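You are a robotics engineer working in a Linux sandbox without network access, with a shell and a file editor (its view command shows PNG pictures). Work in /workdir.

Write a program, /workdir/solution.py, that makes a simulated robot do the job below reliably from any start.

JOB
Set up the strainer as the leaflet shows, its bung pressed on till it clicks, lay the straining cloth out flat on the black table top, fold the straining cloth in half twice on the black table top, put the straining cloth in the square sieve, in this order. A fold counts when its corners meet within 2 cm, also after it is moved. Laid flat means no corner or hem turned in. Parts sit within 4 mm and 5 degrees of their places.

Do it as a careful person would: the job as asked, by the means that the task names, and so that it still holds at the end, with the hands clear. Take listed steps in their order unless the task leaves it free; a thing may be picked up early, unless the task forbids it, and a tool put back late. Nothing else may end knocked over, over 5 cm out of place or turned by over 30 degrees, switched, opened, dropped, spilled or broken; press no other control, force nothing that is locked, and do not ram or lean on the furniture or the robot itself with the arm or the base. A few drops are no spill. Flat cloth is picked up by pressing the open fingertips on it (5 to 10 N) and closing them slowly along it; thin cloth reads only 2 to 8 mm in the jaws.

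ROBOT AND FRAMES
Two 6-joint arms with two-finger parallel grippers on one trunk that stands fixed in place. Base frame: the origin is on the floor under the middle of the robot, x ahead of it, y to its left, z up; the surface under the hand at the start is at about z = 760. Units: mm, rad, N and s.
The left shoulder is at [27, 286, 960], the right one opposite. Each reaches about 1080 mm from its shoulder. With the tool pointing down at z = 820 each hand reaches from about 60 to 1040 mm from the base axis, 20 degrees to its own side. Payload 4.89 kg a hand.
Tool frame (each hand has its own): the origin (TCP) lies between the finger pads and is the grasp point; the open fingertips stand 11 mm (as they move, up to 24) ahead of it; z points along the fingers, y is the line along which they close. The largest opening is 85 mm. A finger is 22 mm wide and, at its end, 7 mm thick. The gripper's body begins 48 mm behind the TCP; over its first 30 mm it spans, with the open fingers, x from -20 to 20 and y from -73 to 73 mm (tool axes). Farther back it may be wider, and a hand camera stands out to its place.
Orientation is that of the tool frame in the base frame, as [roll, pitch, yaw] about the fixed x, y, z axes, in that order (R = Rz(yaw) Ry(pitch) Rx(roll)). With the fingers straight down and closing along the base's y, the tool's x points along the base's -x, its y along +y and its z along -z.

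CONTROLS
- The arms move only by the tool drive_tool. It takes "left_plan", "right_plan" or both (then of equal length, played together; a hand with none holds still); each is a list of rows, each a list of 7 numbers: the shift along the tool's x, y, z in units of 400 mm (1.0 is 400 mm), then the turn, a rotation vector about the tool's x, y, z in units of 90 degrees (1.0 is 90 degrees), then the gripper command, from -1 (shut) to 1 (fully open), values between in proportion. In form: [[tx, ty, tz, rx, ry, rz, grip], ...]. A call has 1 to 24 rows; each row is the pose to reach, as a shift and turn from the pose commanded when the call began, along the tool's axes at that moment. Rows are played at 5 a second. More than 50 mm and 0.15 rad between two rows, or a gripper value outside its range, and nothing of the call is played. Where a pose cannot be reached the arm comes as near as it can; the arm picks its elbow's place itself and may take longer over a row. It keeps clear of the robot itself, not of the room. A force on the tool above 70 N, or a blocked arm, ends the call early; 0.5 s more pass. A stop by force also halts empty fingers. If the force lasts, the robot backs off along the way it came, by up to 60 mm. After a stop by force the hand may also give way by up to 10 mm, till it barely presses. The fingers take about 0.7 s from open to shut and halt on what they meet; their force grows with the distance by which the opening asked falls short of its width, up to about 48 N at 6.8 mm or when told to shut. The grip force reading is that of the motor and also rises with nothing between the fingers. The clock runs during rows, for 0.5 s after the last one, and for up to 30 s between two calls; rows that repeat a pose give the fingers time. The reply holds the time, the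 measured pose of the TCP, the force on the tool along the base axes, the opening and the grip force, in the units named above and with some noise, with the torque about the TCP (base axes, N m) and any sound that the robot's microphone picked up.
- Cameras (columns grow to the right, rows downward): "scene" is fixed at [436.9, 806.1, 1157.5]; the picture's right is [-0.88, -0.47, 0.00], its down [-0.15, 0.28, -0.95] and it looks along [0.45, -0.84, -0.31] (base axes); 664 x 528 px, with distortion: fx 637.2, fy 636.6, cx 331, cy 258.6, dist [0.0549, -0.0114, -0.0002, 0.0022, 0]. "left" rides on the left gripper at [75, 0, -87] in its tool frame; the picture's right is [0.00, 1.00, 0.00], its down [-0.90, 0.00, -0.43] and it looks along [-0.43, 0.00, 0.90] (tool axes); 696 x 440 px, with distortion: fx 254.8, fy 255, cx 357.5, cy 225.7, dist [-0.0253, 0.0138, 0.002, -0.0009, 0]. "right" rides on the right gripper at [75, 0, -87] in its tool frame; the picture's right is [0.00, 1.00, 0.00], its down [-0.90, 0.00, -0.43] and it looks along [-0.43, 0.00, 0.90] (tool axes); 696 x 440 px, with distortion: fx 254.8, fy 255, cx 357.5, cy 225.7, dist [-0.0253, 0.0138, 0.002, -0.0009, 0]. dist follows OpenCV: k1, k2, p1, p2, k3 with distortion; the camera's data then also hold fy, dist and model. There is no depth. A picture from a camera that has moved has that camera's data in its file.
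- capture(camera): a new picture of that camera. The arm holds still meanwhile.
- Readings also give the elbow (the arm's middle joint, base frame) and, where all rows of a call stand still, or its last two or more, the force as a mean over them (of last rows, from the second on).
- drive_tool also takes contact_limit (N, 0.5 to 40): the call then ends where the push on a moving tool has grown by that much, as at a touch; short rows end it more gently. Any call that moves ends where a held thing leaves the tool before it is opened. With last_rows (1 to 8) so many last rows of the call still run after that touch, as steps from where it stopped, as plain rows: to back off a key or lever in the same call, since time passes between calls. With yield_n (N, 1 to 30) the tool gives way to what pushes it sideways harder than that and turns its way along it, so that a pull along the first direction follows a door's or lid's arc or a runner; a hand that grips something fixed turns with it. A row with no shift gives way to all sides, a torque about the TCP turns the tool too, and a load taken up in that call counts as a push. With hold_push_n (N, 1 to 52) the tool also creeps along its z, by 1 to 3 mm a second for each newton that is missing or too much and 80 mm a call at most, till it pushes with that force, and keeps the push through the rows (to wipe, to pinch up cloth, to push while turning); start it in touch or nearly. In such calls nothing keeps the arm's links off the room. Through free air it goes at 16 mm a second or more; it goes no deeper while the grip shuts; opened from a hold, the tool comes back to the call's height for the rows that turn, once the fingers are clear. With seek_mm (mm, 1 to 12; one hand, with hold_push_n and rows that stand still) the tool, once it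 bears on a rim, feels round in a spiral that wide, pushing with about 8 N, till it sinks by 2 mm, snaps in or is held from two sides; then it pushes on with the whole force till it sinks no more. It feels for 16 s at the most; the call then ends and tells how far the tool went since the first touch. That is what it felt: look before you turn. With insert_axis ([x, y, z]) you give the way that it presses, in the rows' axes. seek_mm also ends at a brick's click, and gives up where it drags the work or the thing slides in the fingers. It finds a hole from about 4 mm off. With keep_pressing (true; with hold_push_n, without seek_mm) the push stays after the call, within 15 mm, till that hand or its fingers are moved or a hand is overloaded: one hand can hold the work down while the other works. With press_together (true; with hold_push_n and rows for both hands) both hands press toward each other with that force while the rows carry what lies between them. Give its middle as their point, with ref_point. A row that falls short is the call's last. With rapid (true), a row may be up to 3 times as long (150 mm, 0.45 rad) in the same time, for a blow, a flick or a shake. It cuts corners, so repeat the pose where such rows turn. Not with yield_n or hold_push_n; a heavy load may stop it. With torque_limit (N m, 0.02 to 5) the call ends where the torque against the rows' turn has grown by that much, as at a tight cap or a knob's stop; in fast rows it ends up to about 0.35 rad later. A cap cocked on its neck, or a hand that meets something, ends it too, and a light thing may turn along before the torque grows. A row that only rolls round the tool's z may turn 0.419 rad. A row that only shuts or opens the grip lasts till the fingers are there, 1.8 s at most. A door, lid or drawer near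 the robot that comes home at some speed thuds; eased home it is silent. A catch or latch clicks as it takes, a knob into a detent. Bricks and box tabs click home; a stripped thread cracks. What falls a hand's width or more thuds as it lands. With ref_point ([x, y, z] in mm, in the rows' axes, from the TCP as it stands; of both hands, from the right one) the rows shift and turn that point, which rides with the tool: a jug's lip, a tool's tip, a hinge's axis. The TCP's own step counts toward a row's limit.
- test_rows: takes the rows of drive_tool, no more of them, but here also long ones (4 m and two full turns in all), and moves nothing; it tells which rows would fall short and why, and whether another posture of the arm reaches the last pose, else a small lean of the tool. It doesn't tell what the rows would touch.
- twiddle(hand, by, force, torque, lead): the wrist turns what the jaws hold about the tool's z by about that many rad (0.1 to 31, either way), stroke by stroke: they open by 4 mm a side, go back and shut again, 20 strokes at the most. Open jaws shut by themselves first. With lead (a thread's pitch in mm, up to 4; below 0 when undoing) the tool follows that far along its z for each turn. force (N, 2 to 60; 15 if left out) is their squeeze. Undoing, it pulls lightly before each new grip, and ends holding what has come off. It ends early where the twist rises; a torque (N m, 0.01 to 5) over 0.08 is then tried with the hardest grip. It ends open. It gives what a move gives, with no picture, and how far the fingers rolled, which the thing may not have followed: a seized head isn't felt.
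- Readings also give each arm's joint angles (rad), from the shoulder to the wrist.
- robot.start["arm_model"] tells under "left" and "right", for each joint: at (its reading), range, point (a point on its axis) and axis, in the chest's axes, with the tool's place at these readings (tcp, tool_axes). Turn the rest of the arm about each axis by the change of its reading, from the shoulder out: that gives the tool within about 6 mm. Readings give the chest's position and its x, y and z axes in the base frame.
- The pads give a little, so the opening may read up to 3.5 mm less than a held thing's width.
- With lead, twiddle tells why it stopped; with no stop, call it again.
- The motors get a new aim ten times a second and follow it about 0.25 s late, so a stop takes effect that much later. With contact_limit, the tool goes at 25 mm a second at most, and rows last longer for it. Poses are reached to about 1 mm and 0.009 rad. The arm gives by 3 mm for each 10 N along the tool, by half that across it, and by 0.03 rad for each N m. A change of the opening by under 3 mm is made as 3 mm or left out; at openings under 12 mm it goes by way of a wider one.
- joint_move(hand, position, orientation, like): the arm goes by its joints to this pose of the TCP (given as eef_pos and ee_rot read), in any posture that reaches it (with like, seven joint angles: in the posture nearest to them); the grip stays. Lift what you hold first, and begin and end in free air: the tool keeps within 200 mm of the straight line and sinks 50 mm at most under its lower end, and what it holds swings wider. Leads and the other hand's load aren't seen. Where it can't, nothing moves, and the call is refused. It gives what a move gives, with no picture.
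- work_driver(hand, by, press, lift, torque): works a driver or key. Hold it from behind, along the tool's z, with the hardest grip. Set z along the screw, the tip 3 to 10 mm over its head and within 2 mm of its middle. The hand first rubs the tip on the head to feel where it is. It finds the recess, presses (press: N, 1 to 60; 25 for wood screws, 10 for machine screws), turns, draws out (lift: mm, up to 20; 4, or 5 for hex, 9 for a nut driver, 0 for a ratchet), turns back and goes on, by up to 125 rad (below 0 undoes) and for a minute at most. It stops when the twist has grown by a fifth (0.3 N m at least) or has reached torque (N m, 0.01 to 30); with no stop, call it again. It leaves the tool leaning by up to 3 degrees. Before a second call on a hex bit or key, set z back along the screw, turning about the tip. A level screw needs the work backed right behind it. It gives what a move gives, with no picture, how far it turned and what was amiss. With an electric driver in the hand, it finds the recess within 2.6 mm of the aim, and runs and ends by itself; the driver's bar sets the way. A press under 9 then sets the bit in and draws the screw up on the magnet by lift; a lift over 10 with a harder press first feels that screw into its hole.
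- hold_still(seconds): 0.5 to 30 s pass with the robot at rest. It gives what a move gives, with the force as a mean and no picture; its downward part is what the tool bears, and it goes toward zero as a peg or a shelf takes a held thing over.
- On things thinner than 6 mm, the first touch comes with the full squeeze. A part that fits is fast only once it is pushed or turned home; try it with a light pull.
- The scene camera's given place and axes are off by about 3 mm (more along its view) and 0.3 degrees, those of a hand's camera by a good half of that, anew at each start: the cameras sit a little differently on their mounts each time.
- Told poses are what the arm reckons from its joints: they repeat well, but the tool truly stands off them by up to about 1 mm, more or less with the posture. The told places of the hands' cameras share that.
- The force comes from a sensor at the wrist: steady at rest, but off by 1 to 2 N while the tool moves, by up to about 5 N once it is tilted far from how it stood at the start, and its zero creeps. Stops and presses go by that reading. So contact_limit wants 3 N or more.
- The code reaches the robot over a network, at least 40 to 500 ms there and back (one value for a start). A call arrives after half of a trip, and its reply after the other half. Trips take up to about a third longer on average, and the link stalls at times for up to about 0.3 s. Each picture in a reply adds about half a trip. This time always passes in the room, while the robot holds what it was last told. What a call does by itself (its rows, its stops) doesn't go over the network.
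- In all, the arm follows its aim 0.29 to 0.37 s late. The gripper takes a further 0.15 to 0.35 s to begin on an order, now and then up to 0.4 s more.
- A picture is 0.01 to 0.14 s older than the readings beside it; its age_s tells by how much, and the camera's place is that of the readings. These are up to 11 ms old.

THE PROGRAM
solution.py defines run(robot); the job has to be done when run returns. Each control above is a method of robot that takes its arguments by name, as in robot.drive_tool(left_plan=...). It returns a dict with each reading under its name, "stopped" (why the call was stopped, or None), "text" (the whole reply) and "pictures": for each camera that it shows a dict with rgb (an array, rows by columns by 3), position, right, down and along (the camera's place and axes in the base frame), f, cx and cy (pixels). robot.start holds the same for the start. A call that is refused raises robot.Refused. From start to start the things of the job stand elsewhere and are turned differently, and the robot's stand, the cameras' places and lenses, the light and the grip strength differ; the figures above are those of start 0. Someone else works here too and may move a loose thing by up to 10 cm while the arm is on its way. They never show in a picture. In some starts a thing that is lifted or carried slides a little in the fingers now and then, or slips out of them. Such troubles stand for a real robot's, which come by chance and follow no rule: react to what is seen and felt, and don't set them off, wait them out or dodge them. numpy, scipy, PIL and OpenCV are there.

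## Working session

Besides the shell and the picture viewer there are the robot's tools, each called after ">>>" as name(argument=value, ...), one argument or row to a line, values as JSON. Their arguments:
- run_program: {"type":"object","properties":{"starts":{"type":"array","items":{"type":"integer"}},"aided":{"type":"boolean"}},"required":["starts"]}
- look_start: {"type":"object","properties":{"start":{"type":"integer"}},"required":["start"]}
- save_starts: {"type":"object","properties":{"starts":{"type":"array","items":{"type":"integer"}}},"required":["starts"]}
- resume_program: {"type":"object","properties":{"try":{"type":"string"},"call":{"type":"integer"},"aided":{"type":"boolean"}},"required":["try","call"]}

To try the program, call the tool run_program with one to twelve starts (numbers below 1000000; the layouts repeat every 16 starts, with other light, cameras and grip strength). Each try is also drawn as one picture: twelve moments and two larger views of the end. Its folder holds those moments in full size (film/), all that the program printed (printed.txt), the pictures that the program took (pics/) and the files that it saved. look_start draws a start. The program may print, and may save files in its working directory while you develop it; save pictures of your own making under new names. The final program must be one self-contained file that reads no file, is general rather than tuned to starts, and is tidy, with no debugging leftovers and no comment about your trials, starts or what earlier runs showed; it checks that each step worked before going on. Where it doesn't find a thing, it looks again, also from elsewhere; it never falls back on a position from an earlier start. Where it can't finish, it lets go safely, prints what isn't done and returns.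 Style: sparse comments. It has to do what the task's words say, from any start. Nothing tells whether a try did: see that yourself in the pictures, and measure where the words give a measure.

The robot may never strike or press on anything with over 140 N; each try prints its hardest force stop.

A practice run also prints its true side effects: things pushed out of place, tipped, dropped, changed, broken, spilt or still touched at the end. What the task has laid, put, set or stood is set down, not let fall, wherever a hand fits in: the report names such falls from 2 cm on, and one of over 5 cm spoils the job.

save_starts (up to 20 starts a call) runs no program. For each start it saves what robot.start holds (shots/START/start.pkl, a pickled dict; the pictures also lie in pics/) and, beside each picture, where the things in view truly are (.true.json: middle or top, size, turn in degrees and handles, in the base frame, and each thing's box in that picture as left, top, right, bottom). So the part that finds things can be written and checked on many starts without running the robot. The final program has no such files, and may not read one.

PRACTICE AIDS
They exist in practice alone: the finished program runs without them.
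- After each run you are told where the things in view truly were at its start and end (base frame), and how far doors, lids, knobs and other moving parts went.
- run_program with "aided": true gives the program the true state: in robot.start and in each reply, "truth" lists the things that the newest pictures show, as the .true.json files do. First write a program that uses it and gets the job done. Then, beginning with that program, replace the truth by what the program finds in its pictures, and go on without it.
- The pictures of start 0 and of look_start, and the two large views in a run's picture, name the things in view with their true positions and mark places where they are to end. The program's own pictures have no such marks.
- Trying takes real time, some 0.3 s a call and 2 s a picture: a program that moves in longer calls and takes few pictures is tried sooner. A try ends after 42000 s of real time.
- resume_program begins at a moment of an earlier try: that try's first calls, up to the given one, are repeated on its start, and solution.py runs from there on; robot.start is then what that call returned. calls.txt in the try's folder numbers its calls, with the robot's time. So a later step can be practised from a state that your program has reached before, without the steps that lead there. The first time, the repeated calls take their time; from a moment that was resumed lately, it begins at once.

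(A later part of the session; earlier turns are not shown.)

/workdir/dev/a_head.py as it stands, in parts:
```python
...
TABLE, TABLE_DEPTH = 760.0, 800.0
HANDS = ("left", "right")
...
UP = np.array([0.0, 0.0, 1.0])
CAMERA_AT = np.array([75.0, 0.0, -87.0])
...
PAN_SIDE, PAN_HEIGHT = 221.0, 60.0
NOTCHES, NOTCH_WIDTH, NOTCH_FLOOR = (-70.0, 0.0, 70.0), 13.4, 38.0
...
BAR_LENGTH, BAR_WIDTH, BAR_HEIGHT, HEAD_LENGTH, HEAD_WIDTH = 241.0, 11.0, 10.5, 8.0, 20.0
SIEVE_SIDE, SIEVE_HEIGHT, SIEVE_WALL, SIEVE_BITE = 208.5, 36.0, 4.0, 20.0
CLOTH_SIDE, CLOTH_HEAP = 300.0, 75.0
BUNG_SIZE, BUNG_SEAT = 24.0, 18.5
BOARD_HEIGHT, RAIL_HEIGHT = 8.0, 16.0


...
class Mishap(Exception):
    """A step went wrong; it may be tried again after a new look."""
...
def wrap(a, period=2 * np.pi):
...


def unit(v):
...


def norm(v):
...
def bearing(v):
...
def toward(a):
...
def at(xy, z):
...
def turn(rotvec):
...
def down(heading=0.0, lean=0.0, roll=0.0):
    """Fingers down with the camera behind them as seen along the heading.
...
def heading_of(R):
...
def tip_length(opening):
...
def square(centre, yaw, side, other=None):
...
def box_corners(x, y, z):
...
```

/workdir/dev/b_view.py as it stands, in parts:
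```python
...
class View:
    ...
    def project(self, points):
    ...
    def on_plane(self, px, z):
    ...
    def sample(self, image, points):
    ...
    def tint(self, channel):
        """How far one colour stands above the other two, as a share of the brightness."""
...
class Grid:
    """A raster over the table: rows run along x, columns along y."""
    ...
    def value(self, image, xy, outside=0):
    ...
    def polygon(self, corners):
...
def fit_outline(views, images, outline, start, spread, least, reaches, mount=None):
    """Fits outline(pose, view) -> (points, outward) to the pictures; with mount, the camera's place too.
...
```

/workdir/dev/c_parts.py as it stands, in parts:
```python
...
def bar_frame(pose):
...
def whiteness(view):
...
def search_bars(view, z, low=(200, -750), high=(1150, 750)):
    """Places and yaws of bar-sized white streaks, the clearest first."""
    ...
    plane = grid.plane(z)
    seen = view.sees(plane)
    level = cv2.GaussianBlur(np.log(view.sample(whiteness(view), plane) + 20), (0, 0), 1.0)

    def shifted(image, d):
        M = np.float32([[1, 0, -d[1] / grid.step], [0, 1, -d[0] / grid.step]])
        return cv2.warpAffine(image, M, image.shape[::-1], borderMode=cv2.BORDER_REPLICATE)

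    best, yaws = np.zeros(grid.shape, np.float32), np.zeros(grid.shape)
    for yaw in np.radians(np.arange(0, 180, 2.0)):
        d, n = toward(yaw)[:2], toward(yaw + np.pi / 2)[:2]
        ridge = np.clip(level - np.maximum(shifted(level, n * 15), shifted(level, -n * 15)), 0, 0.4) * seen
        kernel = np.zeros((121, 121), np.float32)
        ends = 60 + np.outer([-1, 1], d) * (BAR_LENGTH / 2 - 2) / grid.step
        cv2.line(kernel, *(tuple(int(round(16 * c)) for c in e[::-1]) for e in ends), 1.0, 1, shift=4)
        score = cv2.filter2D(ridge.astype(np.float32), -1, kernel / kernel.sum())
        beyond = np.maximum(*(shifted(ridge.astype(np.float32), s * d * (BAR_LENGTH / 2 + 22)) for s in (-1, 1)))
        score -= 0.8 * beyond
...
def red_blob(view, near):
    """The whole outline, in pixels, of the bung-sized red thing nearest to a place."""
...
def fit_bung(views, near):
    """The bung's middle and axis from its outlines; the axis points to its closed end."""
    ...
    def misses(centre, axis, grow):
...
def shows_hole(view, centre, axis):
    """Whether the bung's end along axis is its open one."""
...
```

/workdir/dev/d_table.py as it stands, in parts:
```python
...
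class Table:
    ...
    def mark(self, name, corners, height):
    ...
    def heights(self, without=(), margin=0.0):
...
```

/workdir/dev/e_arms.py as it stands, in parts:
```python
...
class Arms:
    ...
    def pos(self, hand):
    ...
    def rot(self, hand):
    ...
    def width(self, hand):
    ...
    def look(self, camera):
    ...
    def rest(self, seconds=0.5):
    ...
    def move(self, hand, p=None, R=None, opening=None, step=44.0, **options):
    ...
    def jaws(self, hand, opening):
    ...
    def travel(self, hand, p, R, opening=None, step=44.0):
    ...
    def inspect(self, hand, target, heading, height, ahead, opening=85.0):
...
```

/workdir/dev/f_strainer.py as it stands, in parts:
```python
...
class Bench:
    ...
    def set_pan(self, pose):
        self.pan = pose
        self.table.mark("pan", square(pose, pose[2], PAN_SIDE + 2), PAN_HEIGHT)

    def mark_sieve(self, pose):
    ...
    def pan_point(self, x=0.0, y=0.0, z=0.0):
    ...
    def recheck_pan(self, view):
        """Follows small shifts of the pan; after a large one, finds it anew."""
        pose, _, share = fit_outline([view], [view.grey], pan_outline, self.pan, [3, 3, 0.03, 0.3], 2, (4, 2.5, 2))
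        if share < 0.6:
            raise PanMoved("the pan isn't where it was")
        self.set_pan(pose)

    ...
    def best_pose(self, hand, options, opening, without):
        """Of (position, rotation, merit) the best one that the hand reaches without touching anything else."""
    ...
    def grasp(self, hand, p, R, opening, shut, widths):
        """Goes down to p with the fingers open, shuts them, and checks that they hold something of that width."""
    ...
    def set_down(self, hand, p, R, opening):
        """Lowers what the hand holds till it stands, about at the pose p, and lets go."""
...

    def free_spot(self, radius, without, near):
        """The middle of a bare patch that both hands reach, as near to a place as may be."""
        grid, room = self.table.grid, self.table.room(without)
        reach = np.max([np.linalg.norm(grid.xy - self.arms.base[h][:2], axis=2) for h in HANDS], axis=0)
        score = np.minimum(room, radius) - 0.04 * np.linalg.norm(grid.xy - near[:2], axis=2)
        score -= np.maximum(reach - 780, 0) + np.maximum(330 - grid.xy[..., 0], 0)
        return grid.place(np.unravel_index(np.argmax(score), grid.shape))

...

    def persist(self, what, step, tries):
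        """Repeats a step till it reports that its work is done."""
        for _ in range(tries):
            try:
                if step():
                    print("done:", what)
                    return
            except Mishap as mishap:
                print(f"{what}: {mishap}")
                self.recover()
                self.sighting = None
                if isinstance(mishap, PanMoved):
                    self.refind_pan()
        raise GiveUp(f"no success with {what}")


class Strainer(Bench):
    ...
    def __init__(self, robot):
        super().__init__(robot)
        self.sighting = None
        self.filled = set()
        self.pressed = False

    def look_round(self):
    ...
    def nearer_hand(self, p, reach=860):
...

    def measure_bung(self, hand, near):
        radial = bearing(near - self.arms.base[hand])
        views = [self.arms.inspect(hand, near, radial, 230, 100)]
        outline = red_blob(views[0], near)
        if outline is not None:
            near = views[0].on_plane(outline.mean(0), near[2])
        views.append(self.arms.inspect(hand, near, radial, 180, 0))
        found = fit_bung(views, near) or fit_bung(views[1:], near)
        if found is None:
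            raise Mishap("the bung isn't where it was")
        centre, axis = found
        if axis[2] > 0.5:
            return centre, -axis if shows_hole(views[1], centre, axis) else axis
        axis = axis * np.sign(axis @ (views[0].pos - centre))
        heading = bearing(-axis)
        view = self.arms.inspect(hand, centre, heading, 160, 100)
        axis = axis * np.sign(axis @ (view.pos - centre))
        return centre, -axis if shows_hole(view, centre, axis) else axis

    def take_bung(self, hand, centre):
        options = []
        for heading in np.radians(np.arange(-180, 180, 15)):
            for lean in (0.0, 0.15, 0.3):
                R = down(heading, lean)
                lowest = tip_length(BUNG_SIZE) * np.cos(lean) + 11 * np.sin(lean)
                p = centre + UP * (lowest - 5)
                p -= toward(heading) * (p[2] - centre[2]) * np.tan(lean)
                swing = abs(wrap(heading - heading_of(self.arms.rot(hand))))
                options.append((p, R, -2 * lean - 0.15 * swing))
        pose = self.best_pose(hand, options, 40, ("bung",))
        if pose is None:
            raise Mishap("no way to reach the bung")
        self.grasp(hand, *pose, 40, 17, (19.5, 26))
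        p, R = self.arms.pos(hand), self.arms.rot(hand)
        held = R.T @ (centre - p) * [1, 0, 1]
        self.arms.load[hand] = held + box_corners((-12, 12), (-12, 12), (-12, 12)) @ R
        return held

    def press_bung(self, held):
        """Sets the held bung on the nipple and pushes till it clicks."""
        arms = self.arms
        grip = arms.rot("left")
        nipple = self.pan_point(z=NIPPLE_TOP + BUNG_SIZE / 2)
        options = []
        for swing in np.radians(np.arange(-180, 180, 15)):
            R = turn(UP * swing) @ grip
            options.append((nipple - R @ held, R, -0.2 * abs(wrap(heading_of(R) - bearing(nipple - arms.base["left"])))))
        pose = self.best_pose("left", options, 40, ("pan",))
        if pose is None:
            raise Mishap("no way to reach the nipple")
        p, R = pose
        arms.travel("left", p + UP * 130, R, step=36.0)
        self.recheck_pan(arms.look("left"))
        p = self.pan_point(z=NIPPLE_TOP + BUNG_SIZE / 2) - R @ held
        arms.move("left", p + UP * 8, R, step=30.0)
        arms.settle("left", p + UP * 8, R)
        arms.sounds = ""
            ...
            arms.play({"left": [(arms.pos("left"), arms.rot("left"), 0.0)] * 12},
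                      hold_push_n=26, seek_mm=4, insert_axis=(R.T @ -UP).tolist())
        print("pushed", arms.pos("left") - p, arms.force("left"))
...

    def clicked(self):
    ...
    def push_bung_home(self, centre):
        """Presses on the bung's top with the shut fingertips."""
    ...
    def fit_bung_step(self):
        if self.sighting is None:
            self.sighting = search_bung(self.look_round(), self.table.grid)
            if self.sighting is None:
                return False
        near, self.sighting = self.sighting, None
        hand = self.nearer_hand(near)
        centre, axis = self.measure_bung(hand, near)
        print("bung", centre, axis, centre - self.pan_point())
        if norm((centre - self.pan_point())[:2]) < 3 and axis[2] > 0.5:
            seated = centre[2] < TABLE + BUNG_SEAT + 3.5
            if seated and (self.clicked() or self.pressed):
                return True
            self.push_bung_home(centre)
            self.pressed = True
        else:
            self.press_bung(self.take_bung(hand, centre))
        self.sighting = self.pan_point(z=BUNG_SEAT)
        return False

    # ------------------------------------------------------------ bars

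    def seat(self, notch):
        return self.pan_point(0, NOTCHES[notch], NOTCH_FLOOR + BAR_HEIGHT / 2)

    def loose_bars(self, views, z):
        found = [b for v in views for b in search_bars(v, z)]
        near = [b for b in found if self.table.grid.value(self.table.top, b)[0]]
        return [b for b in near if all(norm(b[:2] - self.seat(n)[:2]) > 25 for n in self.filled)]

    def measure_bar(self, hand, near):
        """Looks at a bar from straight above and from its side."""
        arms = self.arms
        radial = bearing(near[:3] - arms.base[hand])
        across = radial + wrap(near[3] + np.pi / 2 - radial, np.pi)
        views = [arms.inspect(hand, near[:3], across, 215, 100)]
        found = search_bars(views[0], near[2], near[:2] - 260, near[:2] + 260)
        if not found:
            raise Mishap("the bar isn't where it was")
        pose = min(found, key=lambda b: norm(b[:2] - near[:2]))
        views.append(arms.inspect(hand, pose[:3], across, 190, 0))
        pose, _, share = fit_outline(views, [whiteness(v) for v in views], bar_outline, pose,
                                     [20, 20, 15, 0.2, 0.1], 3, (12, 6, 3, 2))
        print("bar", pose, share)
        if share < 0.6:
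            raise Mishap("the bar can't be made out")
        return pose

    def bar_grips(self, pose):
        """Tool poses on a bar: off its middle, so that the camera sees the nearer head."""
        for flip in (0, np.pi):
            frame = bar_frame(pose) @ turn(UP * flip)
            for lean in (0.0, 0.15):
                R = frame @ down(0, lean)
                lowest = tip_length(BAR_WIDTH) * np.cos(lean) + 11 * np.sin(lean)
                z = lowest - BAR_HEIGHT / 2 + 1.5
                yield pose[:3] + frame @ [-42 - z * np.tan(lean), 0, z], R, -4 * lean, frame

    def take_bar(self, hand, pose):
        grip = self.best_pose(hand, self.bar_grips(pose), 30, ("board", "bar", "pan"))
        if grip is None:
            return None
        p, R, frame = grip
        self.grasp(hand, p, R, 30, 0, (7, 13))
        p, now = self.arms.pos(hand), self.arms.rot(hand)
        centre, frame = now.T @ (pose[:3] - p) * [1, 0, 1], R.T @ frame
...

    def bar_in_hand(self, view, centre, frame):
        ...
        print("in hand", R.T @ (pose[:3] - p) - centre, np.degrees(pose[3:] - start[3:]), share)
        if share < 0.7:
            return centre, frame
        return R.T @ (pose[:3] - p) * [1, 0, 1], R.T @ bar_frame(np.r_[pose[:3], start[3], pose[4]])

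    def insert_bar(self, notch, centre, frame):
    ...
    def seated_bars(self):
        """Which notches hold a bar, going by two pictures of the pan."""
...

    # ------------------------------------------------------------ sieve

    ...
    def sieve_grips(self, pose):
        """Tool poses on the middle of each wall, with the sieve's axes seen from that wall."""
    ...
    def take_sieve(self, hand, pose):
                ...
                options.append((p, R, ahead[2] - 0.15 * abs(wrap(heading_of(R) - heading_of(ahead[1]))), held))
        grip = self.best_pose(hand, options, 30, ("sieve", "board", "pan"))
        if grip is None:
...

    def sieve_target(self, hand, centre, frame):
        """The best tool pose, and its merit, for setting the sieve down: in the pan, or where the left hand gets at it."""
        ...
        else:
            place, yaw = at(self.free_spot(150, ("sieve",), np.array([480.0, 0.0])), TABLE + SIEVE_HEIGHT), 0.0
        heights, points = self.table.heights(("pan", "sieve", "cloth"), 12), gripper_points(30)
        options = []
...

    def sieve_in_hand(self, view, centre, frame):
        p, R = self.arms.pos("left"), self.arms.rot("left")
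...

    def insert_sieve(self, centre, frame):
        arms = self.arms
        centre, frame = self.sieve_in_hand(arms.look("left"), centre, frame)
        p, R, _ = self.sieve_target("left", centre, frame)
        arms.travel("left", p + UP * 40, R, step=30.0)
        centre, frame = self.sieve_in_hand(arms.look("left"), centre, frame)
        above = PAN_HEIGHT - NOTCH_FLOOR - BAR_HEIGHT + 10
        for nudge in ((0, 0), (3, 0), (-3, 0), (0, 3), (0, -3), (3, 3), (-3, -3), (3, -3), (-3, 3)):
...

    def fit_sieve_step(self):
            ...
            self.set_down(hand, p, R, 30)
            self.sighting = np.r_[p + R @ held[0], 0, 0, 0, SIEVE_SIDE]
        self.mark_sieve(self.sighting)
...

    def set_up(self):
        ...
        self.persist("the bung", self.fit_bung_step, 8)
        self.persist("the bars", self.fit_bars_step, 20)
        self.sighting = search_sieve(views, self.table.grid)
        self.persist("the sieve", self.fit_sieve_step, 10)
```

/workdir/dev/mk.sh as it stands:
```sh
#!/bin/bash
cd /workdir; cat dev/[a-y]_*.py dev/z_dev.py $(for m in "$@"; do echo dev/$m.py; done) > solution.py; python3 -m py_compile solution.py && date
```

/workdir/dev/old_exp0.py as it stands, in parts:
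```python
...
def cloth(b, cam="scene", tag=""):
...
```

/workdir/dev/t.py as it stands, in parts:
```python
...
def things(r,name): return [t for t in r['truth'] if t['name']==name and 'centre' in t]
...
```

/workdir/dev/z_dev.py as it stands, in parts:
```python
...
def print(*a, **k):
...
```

View /workdir/tmp/a.png

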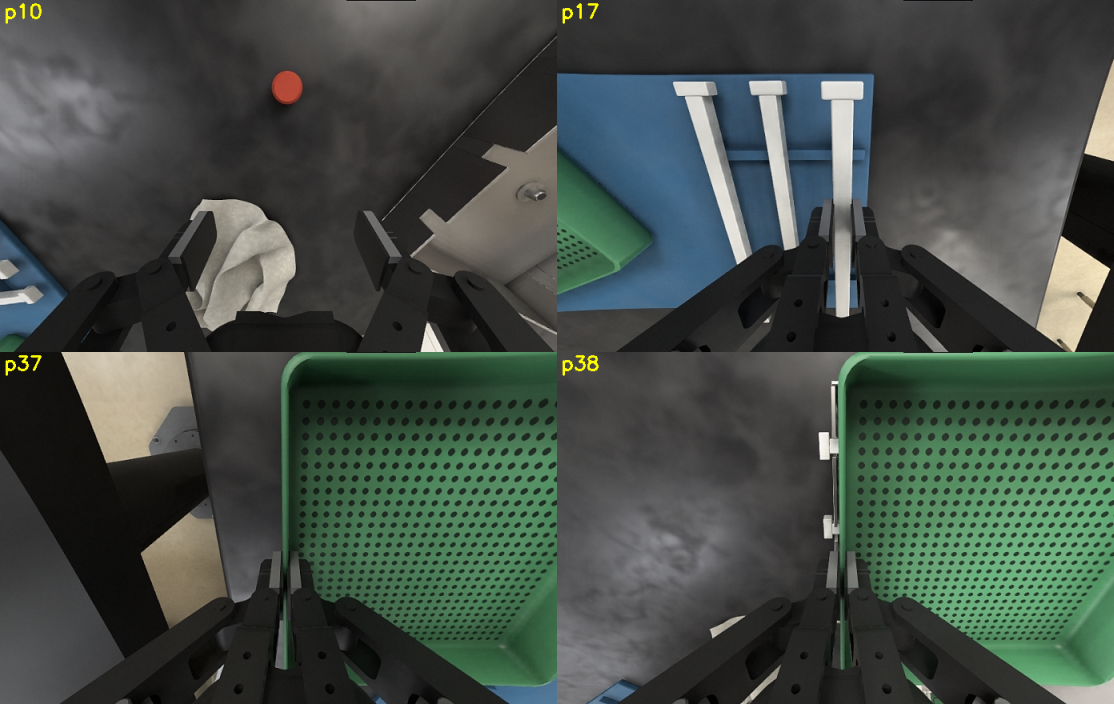

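```bash
cd /workdir/dev; python3 - <<'E'
s=open('f_strainer.py').read()

# ---- Bench: pan walls, free places, recovery
s=s.replace('''        self.table.mark("pan", square(pose, pose[2], PAN_SIDE + 2), PAN_HEIGHT)
''','''        grid = self.table.grid
        outer, inner = (grid.polygon(square(pose, pose[2], PAN_SIDE + extra)) for extra in (2, -12))
        self.table.things.update(pan=(outer, PAN_HEIGHT), walls=(outer & ~inner, PAN_HEIGHT))
''')
a=s.index('    def free_spot(self'); b=s.index('    def persist(self')
s=s[:a]+'''    def free_spot(self, size, yaws, without=(), near=(480.0, 0.0), hands=HANDS):
        """The place and yaw for a rectangle on the bare table, within the hands' reach and near a given place."""
        grid, room = self.table.grid, self.table.room(without).astype(np.float32)
        reach = np.max([np.linalg.norm(grid.xy - self.arms.base[h][:2], axis=2) for h in hands], axis=0)
        cost = 0.03 * np.linalg.norm(grid.xy - near[:2], axis=2)
        cost += np.maximum(reach - 760, 0) + np.maximum(340 - grid.xy[..., 0], 0)
        half = norm(size) / 2 + grid.step
        window = Grid((-half, -half), (half, half), grid.step)
        best = None
        for k, yaw in enumerate(yaws):
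            kernel = window.polygon(square((0, 0), yaw, *size)).astype(np.uint8)
            taken = cv2.filter2D((room == 0).astype(np.float32), -1, kernel / kernel.sum())
            score = np.minimum(cv2.erode(room, kernel), 30) - 300 * taken - cost - 0.5 * k
            cell = np.unravel_index(np.argmax(score), grid.shape)
            if best is None or score[cell] > best[0]:
                best = score[cell], grid.place(cell), yaw
        return best[1:]

    def recover(self):
        """After a mishap: sets down whatever a hand still holds, and lifts both hands clear."""
        arms = self.arms
        arms.rest()
        for hand in HANDS:
            try:
                if len(arms.load[hand]) and arms.width(hand) > 0.6 and arms.asked[hand] < arms.width(hand):
                    p, R = arms.pos(hand), arms.rot(hand)
                    load = arms.load[hand] @ R.T
                    middle, size, angle = cv2.minAreaRect(load[:, :2].astype(np.float32))
                    spot, _ = self.free_spot(np.array(size), [np.radians(angle)], near=p, hands=(hand,))
                    self.set_down(hand, at(spot - middle, TABLE - load[:, 2].min()), R, arms.width(hand) + 16)
            except Mishap as mishap:
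                print("while setting down:", mishap)
            arms.load[hand] = np.zeros((0, 3))
            try:
                if arms.asked[hand] < 14:
                    arms.jaws(hand, arms.width(hand) + 14)
                arms.move(hand, at(arms.pos(hand), max(arms.pos(hand)[2], TABLE + 150)), step=25.0)
            except Mishap as mishap:
                print("while lifting clear:", mishap)

'''+s[b:]

# ---- bung
a=s.index('    def measure_bung(self'); b=s.index('    def press_bung(self')
s=s[:a]+'''    def measure_bung(self, hand, near):
        """The bung's middle, the direction of its closed end, and a picture from above."""
        radial = bearing(near - self.arms.base[hand])
        views = [self.arms.inspect(hand, near, radial, 230, 100)]
        outline = red_blob(views[0], near)
        if outline is not None:
            near = views[0].on_plane(outline.mean(0), near[2])
        views.append(self.arms.inspect(hand, near, radial, 180, 0))
        found = fit_bung(views, near) or fit_bung(views[1:], near)
        if found is None:
            raise Mishap("the bung isn't where it was")
        centre, axis = found
        if centre[2] < TABLE + BUNG_SIZE / 2 + 5 and not self.table.grid.value(self.table.things["pan"][0], centre)[0]:
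            centre = views[1].on_plane(views[1].project(centre), TABLE + BUNG_SIZE / 2)
        view = views[1]
        if axis[2] < 0.5:
            view = self.arms.inspect(hand, centre, radial + wrap(bearing(axis) - radial, np.pi), 160, 110)
            axis = axis * np.sign(axis @ (view.pos - centre))
        return centre, -axis if shows_hole(view, centre, axis) else axis, views[1]

    def take_bung(self, hand, centre, view, frames, bite):
        """Grips the bung in the best of some (rotation, merit), keeping the fingertips off the cloth."""
        arms, options = self.arms, []
        light = np.log(whiteness(view) + 20)
        for R, merit in frames:
            p = centre - R[:, 2] * (tip_length(BUNG_SIZE) - bite)
            feet = box_corners(np.linspace(-13, 13, 7), (-27, -22, -18, -15, 15, 18, 22, 27), (0,))
            feet = at(centre, TABLE + 6) + feet @ turn(UP * heading_of(R)).T
            swing = abs(wrap(heading_of(R) - heading_of(arms.rot(hand))))
            options.append((p, R, merit - 0.1 * swing - 12 * view.sample(light, feet).mean()))
        pose = self.best_pose(hand, options, 36, ("bung", "pan", "cloth"))
        if pose is None:
            return None
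        self.grasp(hand, *pose, 36, 17, (19.5, 26))
        p, R = arms.pos(hand), arms.rot(hand)
        held = R.T @ (centre - p) * [1, 0, 1]
        arms.load[hand] = held + box_corners((-12, 12), (-12, 12), (-12, 12)) @ R
        arms.move(hand, p + UP * 25, step=12.0)
        return held

    def put_bung_down(self, hand, held, frames):
        place = at(self.free_spot(np.array([90.0, 90.0]), [0.0])[0], TABLE + BUNG_SIZE / 2)
        options = []
        for swing in np.radians(np.arange(-180, 180, 15)):
            for R in (turn(UP * swing) @ R for R in frames):
                options.append((place - R @ held, R, -0.2 * abs(wrap(heading_of(R) - heading_of(self.arms.rot(hand))))))
        pose = self.best_pose(hand, options, 36, ())
        if pose is None:
            raise Mishap("no way to set the bung down")
        self.set_down(hand, *pose, 44)
        return place

    def turn_bung(self, hand, centre, axis, view):
        """Gives a bung that isn't upright a quarter turn, or else brings it to where there is room for that."""
        lying = abs(axis[2]) < 0.5
        headings = bearing(axis) + np.array([0, np.pi]) if lying else np.radians(np.arange(-180, 180, 20))
        frames = [(down(h, lean), 0.0) for h in headings for lean in (-0.58, 0.99)
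                  if not lying or lean * (toward(h) @ axis) < 0]
        held = self.take_bung(hand, centre, view, frames, 2.0)
        if held is not None:
            R = self.arms.rot(hand)
            return self.put_bung_down(hand, held, [turn(unit(np.cross(UP, R[:, 2])) * np.pi / 2) @ R])
        held = self.take_bung(hand, centre, view, [(down(h, lean), -abs(lean)) for h in headings for lean in (0, 0.3, -0.3)], 5.0)
        if held is None:
            raise Mishap("no way to reach the bung")
        return self.put_bung_down(hand, held, [self.arms.rot(hand)])

'''+s[b:]
s=s.replace('hold_push_n=26, seek_mm=4','hold_push_n=50, seek_mm=4')
a=s.index('        centre, axis = self.measure_bung(hand, near)'); b=s.index('    # ------------------------------------------------------------ bars')
s=s[:a]+'''        centre, axis, view = self.measure_bung(hand, near)
        print("bung", centre, axis, centre - self.pan_point())
        if axis[2] < 0.5:
            self.sighting = self.turn_bung(hand, centre, axis, view)
            return False
        if norm((centre - self.pan_point())[:2]) < 3 and centre[2] > TABLE + BUNG_SIZE / 2 + 3:
            if centre[2] < TABLE + BUNG_SEAT + 4 and (self.clicked() or self.pressed):
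                return True
            self.push_bung_home(centre)
            self.pressed = True
        else:
            frames = [(down(h, lean), -2 * lean) for h in np.radians(np.arange(-180, 180, 15)) for lean in (0, 0.15, 0.3)]
            held = self.take_bung(hand, centre, view, frames, 2.0)
            if held is None:
                raise Mishap("no way to reach the bung")
            if hand == "right":
                self.sighting = self.put_bung_down(hand, held, [self.arms.rot(hand)])
                return False
            self.press_bung(held)
        self.sighting = self.pan_point(z=BUNG_SEAT)
        return False

'''+s[b:]

# ---- bars
a=s.index('    def loose_bars(self'); b=s.index('    def take_bar(self')
s=s[:a]+'''    def loose_bars(self, views, z):
        found = [b for v in views for b in search_bars(v, z) if self.table.grid.value(self.table.top, b)[0]]
        found = [b for b in found if all(norm(b[:2] - self.seat(n)[:2]) > 25 for n in self.filled)]
        return sorted(found, key=lambda b: (sum(norm(b[:2] - miss[:2]) < 25 for miss in self.misses), b[0]))

    def measure_bar(self, hand, near):
        """Looks at a bar from its side and from straight above. Other bars in view go on the map."""
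        arms = self.arms
        radial = bearing(near[:3] - arms.base[hand])
        across = radial + wrap(near[3] + np.pi / 2 - radial, np.pi)
        views = [arms.inspect(hand, near[:3], across, 215, 100)]
        best = (0.0, None, [])
        for z, pitch in ((near[2], 0), (TABLE + 6, 0), (TABLE + 43, 0), (TABLE + 66, 0), (TABLE + 36, 0.2), (TABLE + 36, -0.2)):
            found = search_bars(views[0], z, near[:2] - 260, near[:2] + 260)
            found = [b for b in found if all(norm(b[:2] - self.seat(n)[:2]) > 25 for n in self.filled)]
            if not found:
                continue
            pose, *others = sorted(found, key=lambda b: norm(b[:2] - near[:2]))
            if len(views) == 1:
                views.append(arms.inspect(hand, pose[:3], across, 190, 0))
            pose, _, share = fit_outline(views, [whiteness(v) for v in views], bar_outline, np.r_[pose[:4], pitch],
                                         [20, 20, 15, 0.2, 0.1], 3, (12, 6, 3, 2))
            best = max(best, (share, pose, others), key=lambda b: b[0])
            if share > 0.8:
                break
        share, pose, others = best
        print("bar", pose, share)
        if share < 0.62:
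            self.misses.append(near)
            raise Mishap("the bar can't be made out")
        if hand == "right" and share > 0.9 and not arms.mount[hand].any() and abs(pose[2] - BAR_ON_RAILS) < 8:
            pose = self.calibrate_on_bar(views, pose, across)
        taken = [self.table.grid.polygon(square(b, b[3], BAR_LENGTH, BAR_WIDTH)) for b in others]
        self.table.things["bars"] = np.any(taken + [np.zeros_like(self.table.top)], axis=0), pose[2] - TABLE + BAR_HEIGHT / 2
        return pose

    def calibrate_on_bar(self, views, pose, across):
        """A bar on its rails lies at a known height, which tells how the right camera sits on its hand."""
        radial = bearing(pose[:3] - self.arms.base["right"])
        views = views + [self.arms.inspect("right", pose[:3], across + 1.5 * np.sign(radial - across + 1e-6), 240, 60)]
        start = np.r_[pose[:2], BAR_ON_RAILS, pose[3], 0]
        fitted, mount, share = fit_outline(views, [whiteness(v) for v in views], bar_outline, start,
                                           [20, 20, 0.3, 0.2, 0.002], 3, (9, 4, 2.5, 2), np.zeros(6))
        print("calibrated", fitted, mount * [1, 1, 1, 1000, 1000, 1000], share)
        if share < 0.85:
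            return pose
        self.arms.mount["right"] = mount
        return fitted

    def bar_grips(self, pose):
        """Tool poses on a bar: best off its middle, so that the camera sees the nearer head."""
        for flip in (0, np.pi):
            frame = bar_frame(pose) @ turn(UP * flip)
            for lean in (0.0, 0.15):
                R = frame @ down(0, lean)
                lowest = tip_length(BAR_WIDTH) * np.cos(lean) + 11 * np.sin(lean)
                z = lowest - BAR_HEIGHT / 2 + 1.2
                for x, merit in ((-42, 0), (-10, -3), (-75, -4)):
                    yield pose[:3] + frame @ [x - z * np.tan(lean), 0, z], R, merit - 4 * lean, frame

'''+s[b:]
s=s.replace('''30, ("board", "bar", "pan"))''','''28, ("board", "pan"))''').replace('self.grasp(hand, p, R, 30, 0, (7, 13))','self.grasp(hand, p, R, 28, 0, (7, 13))')
s=s.replace("if share < 0.7:\n            return centre, frame","if share < 0.6:\n            return centre, frame")
a=s.index('        if self.sighting is None:\n            board ='); b=s.index('    # ------------------------------------------------------------ sieve')
s=s[:a]+'''        if self.sighting is None:
            board = table.grid.xy[table.things["board"][0]]
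            near = at(board[board[:, 0] < board[:, 0].min() + 200].mean(0), TABLE + RAIL_HEIGHT)
            bars = [] if self.strays else self.loose_bars([arms.inspect("right", near, 0.0, 330, 60)], BAR_ON_RAILS)
            if not bars:
                self.filled = self.seated_bars()
                if len(self.filled) == 3:
                    return True
                bars = self.loose_bars(self.look_round(), TABLE + 12)
                bars.sort(key=lambda b: self.on_rails(b) or any(norm(b[:2] - miss[:2]) < 25 for miss in self.misses))
            if not bars:
                return False
            self.sighting = bars[0]
        near, self.sighting, self.strays = self.sighting, None, True
        hand = self.nearer_hand(near, 800)
        pose = self.measure_bar(hand, near)
        held = self.take_bar(hand, pose)
        if held is None:
            self.misses.append(near)
            raise Mishap("no way to reach the bar")
        if hand == "left":
            notch = min(set(range(3)) - self.filled)
            self.insert_bar(notch, *held)
            self.filled.add(notch)
            self.strays = False
            return False
        side = np.sign(wrap(bearing(arms.rot(hand) @ held[1][:, 0])))
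        spot, yaw = self.free_spot(np.array([BAR_LENGTH, 60]), side * np.radians([90, 70, 110, 45, 20]))
        R, spot = turn(UP * yaw) @ held[1].T, at(spot, TABLE + BAR_HEIGHT / 2)
        self.set_down(hand, spot - R @ held[0], R, 28)
        self.sighting = np.r_[spot, yaw, 0]
        return False

    def on_rails(self, bar):
        return bool(self.table.grid.value(self.table.things["board"][0], bar)[0])

'''+s[b:]
s=s.replace("        self.filled = set()\n","        self.filled, self.misses, self.strays = set(), [], False\n")

# ---- sieve
a=s.index('    def sieve_in_hand(self'); b=s.index('        above = PAN_HEIGHT - NOTCH_FLOOR - BAR_HEIGHT + 10')
s=s[:a]+'''    def insert_sieve(self, centre, frame):
        arms = self.arms
        p, R, _ = self.sieve_target("left", centre, frame)
        arms.travel("left", p + UP * 40, R, step=30.0)
        arms.look("left")
'''+s[b:]
s=s.replace('''            place, yaw = at(self.free_spot(150, ("sieve",), np.array([480.0, 0.0])), TABLE + SIEVE_HEIGHT), 0.0
''','''            place, yaw = at(self.relay[0], TABLE + SIEVE_HEIGHT), self.relay[1]
''')
s=s.replace('''        options = []
        for p, R, frame in self.sieve_grips(pose):''','''        options = []
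        self.relay = self.free_spot(np.full(2, SIEVE_SIDE + 10), np.radians([0, 15, -15, 30, -30, 45]), ("sieve",))
        for p, R, frame in self.sieve_grips(pose):''')
s=s.replace('("sieve", "board", "pan"))','("sieve", "board", "pan", "walls"))').replace('heights(("pan", "sieve", "cloth"), 12)','heights(("pan", "walls", "sieve", "cloth"), 12)')
s=s.replace("self.sighting = np.r_[p + R @ held[0], 0, 0, 0, SIEVE_SIDE]","self.sighting = np.r_[p + R @ held[0], self.relay[1], 0, 0, SIEVE_SIDE]")
s=s.replace('''        self.persist("the bars", self.fit_bars_step, 20)
''','''        self.persist("the bars", self.fit_bars_step, 20)
        self.table.things.pop("bars", None)
''')
open('f_strainer.py','w').write(s)
s=open('a_head.py').read()
s=s.replace("BOARD_HEIGHT, RAIL_HEIGHT = 8.0, 16.0","BOARD_HEIGHT, RAIL_HEIGHT = 8.0, 16.0\nBAR_ON_RAILS = TABLE + RAIL_HEIGHT + BAR_HEIGHT / 2").replace("CLOTH_SIDE, CLOTH_HEAP = 300.0","CLOTH_SIDE, CLOTH_HEAP = 312.0")
open('a_head.py','w').write(s)
s=open('c_parts.py').read()
s=s.replace('''    best, yaws = np.zeros(grid.shape, np.float32), np.zeros(grid.shape)
''','''    seen = seen & (view.sample(np.maximum(view.tint(1), view.tint(2)), plane) < 0.07)
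    best, yaws = np.zeros(grid.shape, np.float32), np.zeros(grid.shape)
''')
open('c_parts.py','w').write(s)
E
grep -n "unit(np.cross(UP, R" f_strainer.py; ./py <<'E'
# check the quarter turn's sense
a=toward(0.3)
for h in (0.3,0.3+np.pi):
    for lean in (-0.58,0.99):
        if lean*(toward(h)@a)<0:
            R=down(h,lean); T=turn(unit(np.cross(UP,R[:,2]))*np.pi/2)
            print(h,lean,R[:,2],T@a,(T@R)[:,2],(T@R@CAMERA_AT)[2],(R@CAMERA_AT)[2], wrap(heading_of(T@R)-h))
r=Run('010_start0')
for n in (16,41,42,43): print(n,[b[:4] for b in search_bars(r[n],781)])
E
```

```text
277:            return self.put_bung_down(hand, held, [turn(unit(np.cross(UP, R[:, 2])) * np.pi / 2) @ R])
0.3 -0.58 [-0.52 -0.16 -0.84] [0. 0. 1.] [ 0.8   0.25 -0.55] -15.056616242746037 113.87404580201176 0.0
3.441592653589793 0.99 [-0.8  -0.25 -0.55] [-0.  0.  1.] [ 0.52  0.16 -0.84] 113.88599968186439 -14.965930524440925 0.0
16 [array([ 642.  , -410.  ,  781.  ,    1.47]), array([ 684. , -416. ,  781. ,    1.5]), array([ 730. , -418. ,  781. ,    1.5])]
41 []
42 []
43 []
```

```bash
cd /workdir/dev; sed -i 's/for lean in (-0.58, 0.99)/for lean in (0.58, -0.99)/' f_strainer.py; ./mk.sh m1
```

```text
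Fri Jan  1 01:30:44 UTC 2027
```

>>> run_program(
  starts=[0,2,3,8,14,15],
  aided=true,
)

```text
start 0: the program ran to its end; ended at 807 s after 452 calls; force stops 0; side effects: none; picture: runs/031_start0/film.png
truly, at the start (base frame, mm): straining pan middle [820.0, 320.0, 790.0], turned 2.0 degrees; support bar middle [642.0, -408.0, 781.0], turned -94.0 degrees; support bar middle [688.0, -412.0, 781.0], turned -94.0 degrees; support bar middle [734.0, -415.0, 781.0], turned -94.0 degrees; square sieve middle [981.0, -441.0, 786.0], turned -36.0 degrees; drain bung middle [611.0, 17.0, 772.0], turned -37.0 degrees; straining cloth middle [704.0, -49.0, 781.0], its own corners [[677.0, -96.0, 761.0], [776.0, -86.0, 761.0], [753.0, -32.0, 826.0], [560.0, -20.0, 761.0]], 21% lying open; black table top top [775.0, 0.0, 760.0], turned 0.0 degrees; square sieve top [981.0, -441.0, 772.0], turned -36.0 degrees; sieve board middle [809.0, -421.0, 768.0], turned -94.0 degrees
truly, at the end (base frame, mm): straining pan middle [818.0, 320.0, 790.0], turned 2.0 degrees; support bar middle [821.0, 249.0, 803.0], turned -178.0 degrees; support bar middle [817.0, 320.0, 803.0], turned -178.0 degrees; support bar middle [817.0, 390.0, 803.0], turned -178.0 degrees; square sieve middle [819.0, 319.0, 827.0], turned 92.0 degrees; straining cloth middle [703.0, -49.0, 780.0], its own corners [[677.0, -97.0, 761.0], [776.0, -85.0, 761.0], [750.0, -34.0, 825.0], [559.0, -22.0, 761.0]], 21% lying open; black table top top [775.0, 0.0, 760.0], turned 0.0 degrees; square sieve top [819.0, 319.0, 813.0], turned 2.0 degrees; aluminium guide bar middle [800.0, 530.0, 769.0], turned -2.0 degrees
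<run_path>.GiveUp: no success with the sieve

start 2: the program ran to its end; ended at 701 s after 413 calls; force stops 0; side effects: none; picture: runs/031_start2/film.png
truly, at the start (base frame, mm): straining pan middle [644.0, 215.0, 790.0], turned -148.0 degrees; support bar middle [463.0, -385.0, 781.0], turned -103.0 degrees; support bar middle [507.0, -395.0, 781.0], turned -103.0 degrees; support bar middle [552.0, -406.0, 781.0], turned -103.0 degrees; square sieve middle [790.0, -474.0, 786.0], turned -160.0 degrees; drain bung middle [479.0, -12.0, 772.0], turned 13.0 degrees; straining cloth middle [682.0, -127.0, 779.0], its own corners [[639.0, -157.0, 761.0], [704.0, -183.0, 761.0], [796.0, -110.0, 761.0], [562.0, -32.0, 761.0]], 35% lying open; black table top top [675.0, -50.0, 760.0], turned 0.0 degrees; square sieve top [790.0, -474.0, 772.0], turned -160.0 degrees; sieve board middle [626.0, -423.0, 768.0], turned -103.0 degrees; aluminium guide bar middle [700.0, 480.0, 769.0], turned -2.0 degrees
truly, at the end (base frame, mm): straining pan middle [642.0, 215.0, 790.0], turned -148.0 degrees; support bar middle [679.0, 156.0, 803.0], turned -148.0 degrees; support bar middle [643.0, 216.0, 803.0], turned -148.0 degrees; support bar middle [606.0, 276.0, 803.0], turned -148.0 degrees; square sieve middle [642.0, 216.0, 827.0], turned -148.0 degrees; straining cloth middle [682.0, -127.0, 779.0], its own corners [[639.0, -157.0, 761.0], [704.0, -183.0, 761.0], [796.0, -110.0, 761.0], [562.0, -32.0, 761.0]], 35% lying open; black table top top [675.0, -50.0, 760.0], turned 0.0 degrees; square sieve top [642.0, 216.0, 813.0], turned -148.0 degrees; sieve board middle [626.0, -423.0, 768.0], turned -103.0 degrees; aluminium guide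 bar middle [700.0, 480.0, 769.0], turned -2.0 degrees; strainer leaflet middle [949.0, 23.0, 893.0], turned -88.0 degrees

start 3: the program ran to its end; ended at 441 s after 254 calls; force stops 0; side effects: none; picture: runs/031_start3/film.png
truly, at the start (base frame, mm): straining pan middle [806.0, 313.0, 790.0], turned 170.0 degrees; support bar middle [518.0, -417.0, 781.0], turned -77.0 degrees; support bar middle [563.0, -406.0, 781.0], turned -77.0 degrees; support bar middle [608.0, -396.0, 781.0], turned -77.0 degrees; square sieve middle [835.0, -387.0, 786.0], turned -166.0 degrees; drain bung middle [940.0, 148.0, 772.0], turned 103.0 degrees; straining cloth middle [765.0, -6.0, 777.0], its own corners [[744.0, -32.0, 761.0], [857.0, -81.0, 776.0], [890.0, 14.0, 762.0], [640.0, 73.0, 761.0]], 33% lying open; black table top top [775.0, 50.0, 760.0], turned 0.0 degrees; square sieve top [835.0, -387.0, 772.0], turned -166.0 degrees; sieve board middle [682.0, -378.0, 768.0], turned -77.0 degrees
truly, at the end (base frame, mm): straining pan middle [804.0, 313.0, 790.0], turned 170.0 degrees; support bar middle [794.0, 244.0, 803.0], turned 170.0 degrees; support bar middle [805.0, 312.0, 803.0], turned 170.0 degrees; support bar middle [817.0, 381.0, 803.0], turned 170.0 degrees; square sieve middle [804.0, 312.0, 827.0], turned 170.0 degrees; straining cloth middle [765.0, -6.0, 777.0], its own corners [[744.0, -32.0, 761.0], [857.0, -81.0, 776.0], [890.0, 14.0, 762.0], [640.0, 73.0, 761.0]], 33% lying open; black table top top [775.0, 50.0, 760.0], turned 0.0 degrees; square sieve top [804.0, 312.0, 813.0], turned 170.0 degrees; aluminium guide bar middle [800.0, 580.0, 769.0], turned -2.0 degrees; sieve board middle [682.0, -378.0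, 768.0], turned -77.0 degrees; strainer leaflet middle [1074.0, 44.0, 893.0], turned -91.0 degrees

start 8: the program ran to its end; ended at 1190 s after 663 calls; force stops 0; side effects: none; picture: runs/031_start8/film.png
truly, at the start (base frame, mm): straining pan middle [561.0, 418.0, 790.0], turned 4.0 degrees; support bar middle [382.0, -289.0, 781.0], turned -72.0 degrees; support bar middle [426.0, -275.0, 781.0], turned -72.0 degrees; support bar middle [470.0, -261.0, 781.0], turned -72.0 degrees; square sieve middle [809.0, -303.0, 784.0], turned 104.0 degrees; drain bung middle [433.0, 184.0, 772.0], turned 74.0 degrees; straining cloth middle [642.0, 58.0, 776.0], its own corners [[602.0, 45.0, 761.0], [681.0, -63.0, 770.0], [753.0, 56.0, 761.0], [528.0, 172.0, 761.0]], 37% lying open; black table top top [625.0, 100.0, 760.0], turned 0.0 degrees; square sieve top [808.0, -303.0, 770.0], turned 104.0 degrees; sieve board middle [542.0, -237.0, 768.0], turned -72.0 degrees; aluminium guide bar middle [650.0, 630.0, 769.0], turned -2.0 degrees; strainer leaflet middle [927.0, 86.0, 893.0], turned -89.0 degrees
truly, at the end (base frame, mm): straining pan middle [560.0, 411.0, 790.0], turned 6.0 degrees; support bar middle [579.0, 270.0, 765.0], turned 3.0 degrees; support bar middle [545.0, 252.0, 765.0], turned 3.0 degrees; support bar middle [559.0, 411.0, 803.0], turned -174.0 degrees; square sieve middle [809.0, -303.0, 784.0], turned 104.0 degrees; drain bung middle [560.0, 411.0, 778.0], turned 46.0 degrees; straining cloth middle [642.0, 58.0, 776.0], its own corners [[602.0, 45.0, 761.0], [681.0, -63.0, 770.0], [753.0, 56.0, 761.0], [528.0, 172.0, 761.0]], 37% lying open; black table top top [625.0, 100.0, 760.0], turned 0.0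 degrees; square sieve top [808.0, -303.0, 770.0], turned 104.0 degrees; aluminium guide bar middle [650.0, 630.0, 769.0], turned -2.0 degrees
<run_path>.GiveUp: no success with the bars

start 14: the program ran to its end; ended at 1168 s after 727 calls; force stops 0; side effects: none; picture: runs/031_start14/film.png
truly, at the start (base frame, mm): straining pan middle [761.0, 275.0, 790.0], turned -25.0 degrees; support bar middle [647.0, -467.0, 781.0], turned -83.0 degrees; support bar middle [692.0, -462.0, 781.0], turned -83.0 degrees; support bar middle [738.0, -457.0, 781.0], turned -83.0 degrees; square sieve middle [923.0, -453.0, 786.0], turned -20.0 degrees; drain bung middle [536.0, 3.0, 772.0], turned 159.0 degrees; straining cloth middle [807.0, -68.0, 777.0], its own corners [[798.0, -100.0, 761.0], [885.0, -118.0, 761.0], [905.0, -25.0, 761.0], [662.0, -38.0, 761.0]], 32% lying open; black table top top [775.0, -50.0, 760.0], turned 0.0 degrees; square sieve top [923.0, -453.0, 772.0], turned -20.0 degrees; sieve board middle [813.0, -448.0, 768.0], turned -83.0 degrees; aluminium guide bar middle [800.0, 480.0, 769.0], turned -2.0 degrees
truly, at the end (base frame, mm): straining pan middle [761.0, 273.0, 790.0], turned -25.0 degrees; support bar middle [733.0, 208.0, 803.0], turned 155.0 degrees; support bar middle [760.0, 273.0, 803.0], turned -25.0 degrees; support bar middle [789.0, 336.0, 803.0], turned -25.0 degrees; square sieve middle [761.0, 270.0, 827.0], turned -25.0 degrees; straining cloth middle [807.0, -68.0, 777.0], its own corners [[798.0, -100.0, 761.0], [885.0, -118.0, 761.0], [905.0, -25.0, 761.0], [662.0, -38.0, 761.0]], 32% lying open; black table top top [775.0, -50.0, 760.0], turned 0.0 degrees; square sieve top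 [761.0, 270.0, 813.0], turned -25.0 degrees; aluminium guide bar middle [800.0, 480.0, 769.0], turned -2.0 degrees
<run_path>.GiveUp: no success with the sieve

start 15: the program ran to its end; ended at 961 s after 504 calls; force stops 0; side effects: none; picture: runs/031_start15/film.png
truly, at the start (base frame, mm): straining pan middle [678.0, 359.0, 790.0], turned 85.0 degrees; support bar middle [358.0, -166.0, 781.0], turned -95.0 degrees; support bar middle [404.0, -170.0, 781.0], turned -95.0 degrees; support bar middle [450.0, -175.0, 781.0], turned -95.0 degrees; square sieve middle [673.0, -222.0, 786.0], turned -9.0 degrees; drain bung middle [418.0, 138.0, 772.0], turned 112.0 degrees; straining cloth middle [678.0, 65.0, 781.0], its own corners [[641.0, 51.0, 761.0], [699.0, -25.0, 760.0], [730.0, 62.0, 802.0], [581.0, 173.0, 761.0]], 21% lying open; black table top top [625.0, 100.0, 760.0], turned 0.0 degrees; square sieve top [673.0, -222.0, 772.0], turned -9.0 degrees; sieve board middle [525.0, -182.0, 768.0], turned -95.0 degrees; aluminium guide bar middle [650.0, 630.0, 769.0], turned -2.0 degrees; strainer leaflet middle [920.0, 94.0, 893.0], turned -92.0 degrees
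truly, at the end (base frame, mm): straining pan middle [522.0, 362.0, 790.0], turned 40.0 degrees; support bar middle [568.0, 309.0, 803.0], turned -140.0 degrees; support bar middle [521.0, 362.0, 803.0], turned -140.0 degrees; support bar middle [477.0, 417.0, 803.0], turned -140.0 degrees; square sieve middle [522.0, 362.0, 827.0], turned 40.0 degrees; straining cloth middle [678.0, 65.0, 781.0], its own corners [[641.0, 51.0, 761.0], [699.0, -25.0, 760.0], [730.0, 62.0, 802.0], [581.0, 173.0, 761.0]], 21% lying open; black table top top [625.0, 100.0, 760.0], turned 0.0 degrees; square sieve top [522.0, 362.0, 813.0], turned 40.0 degrees; aluminium guide bar middle [650.0, 630.0, 769.0], turned -2.0 degrees; sieve board middle [525.0, -182.0, 768.0], turned -95.0 degrees
```

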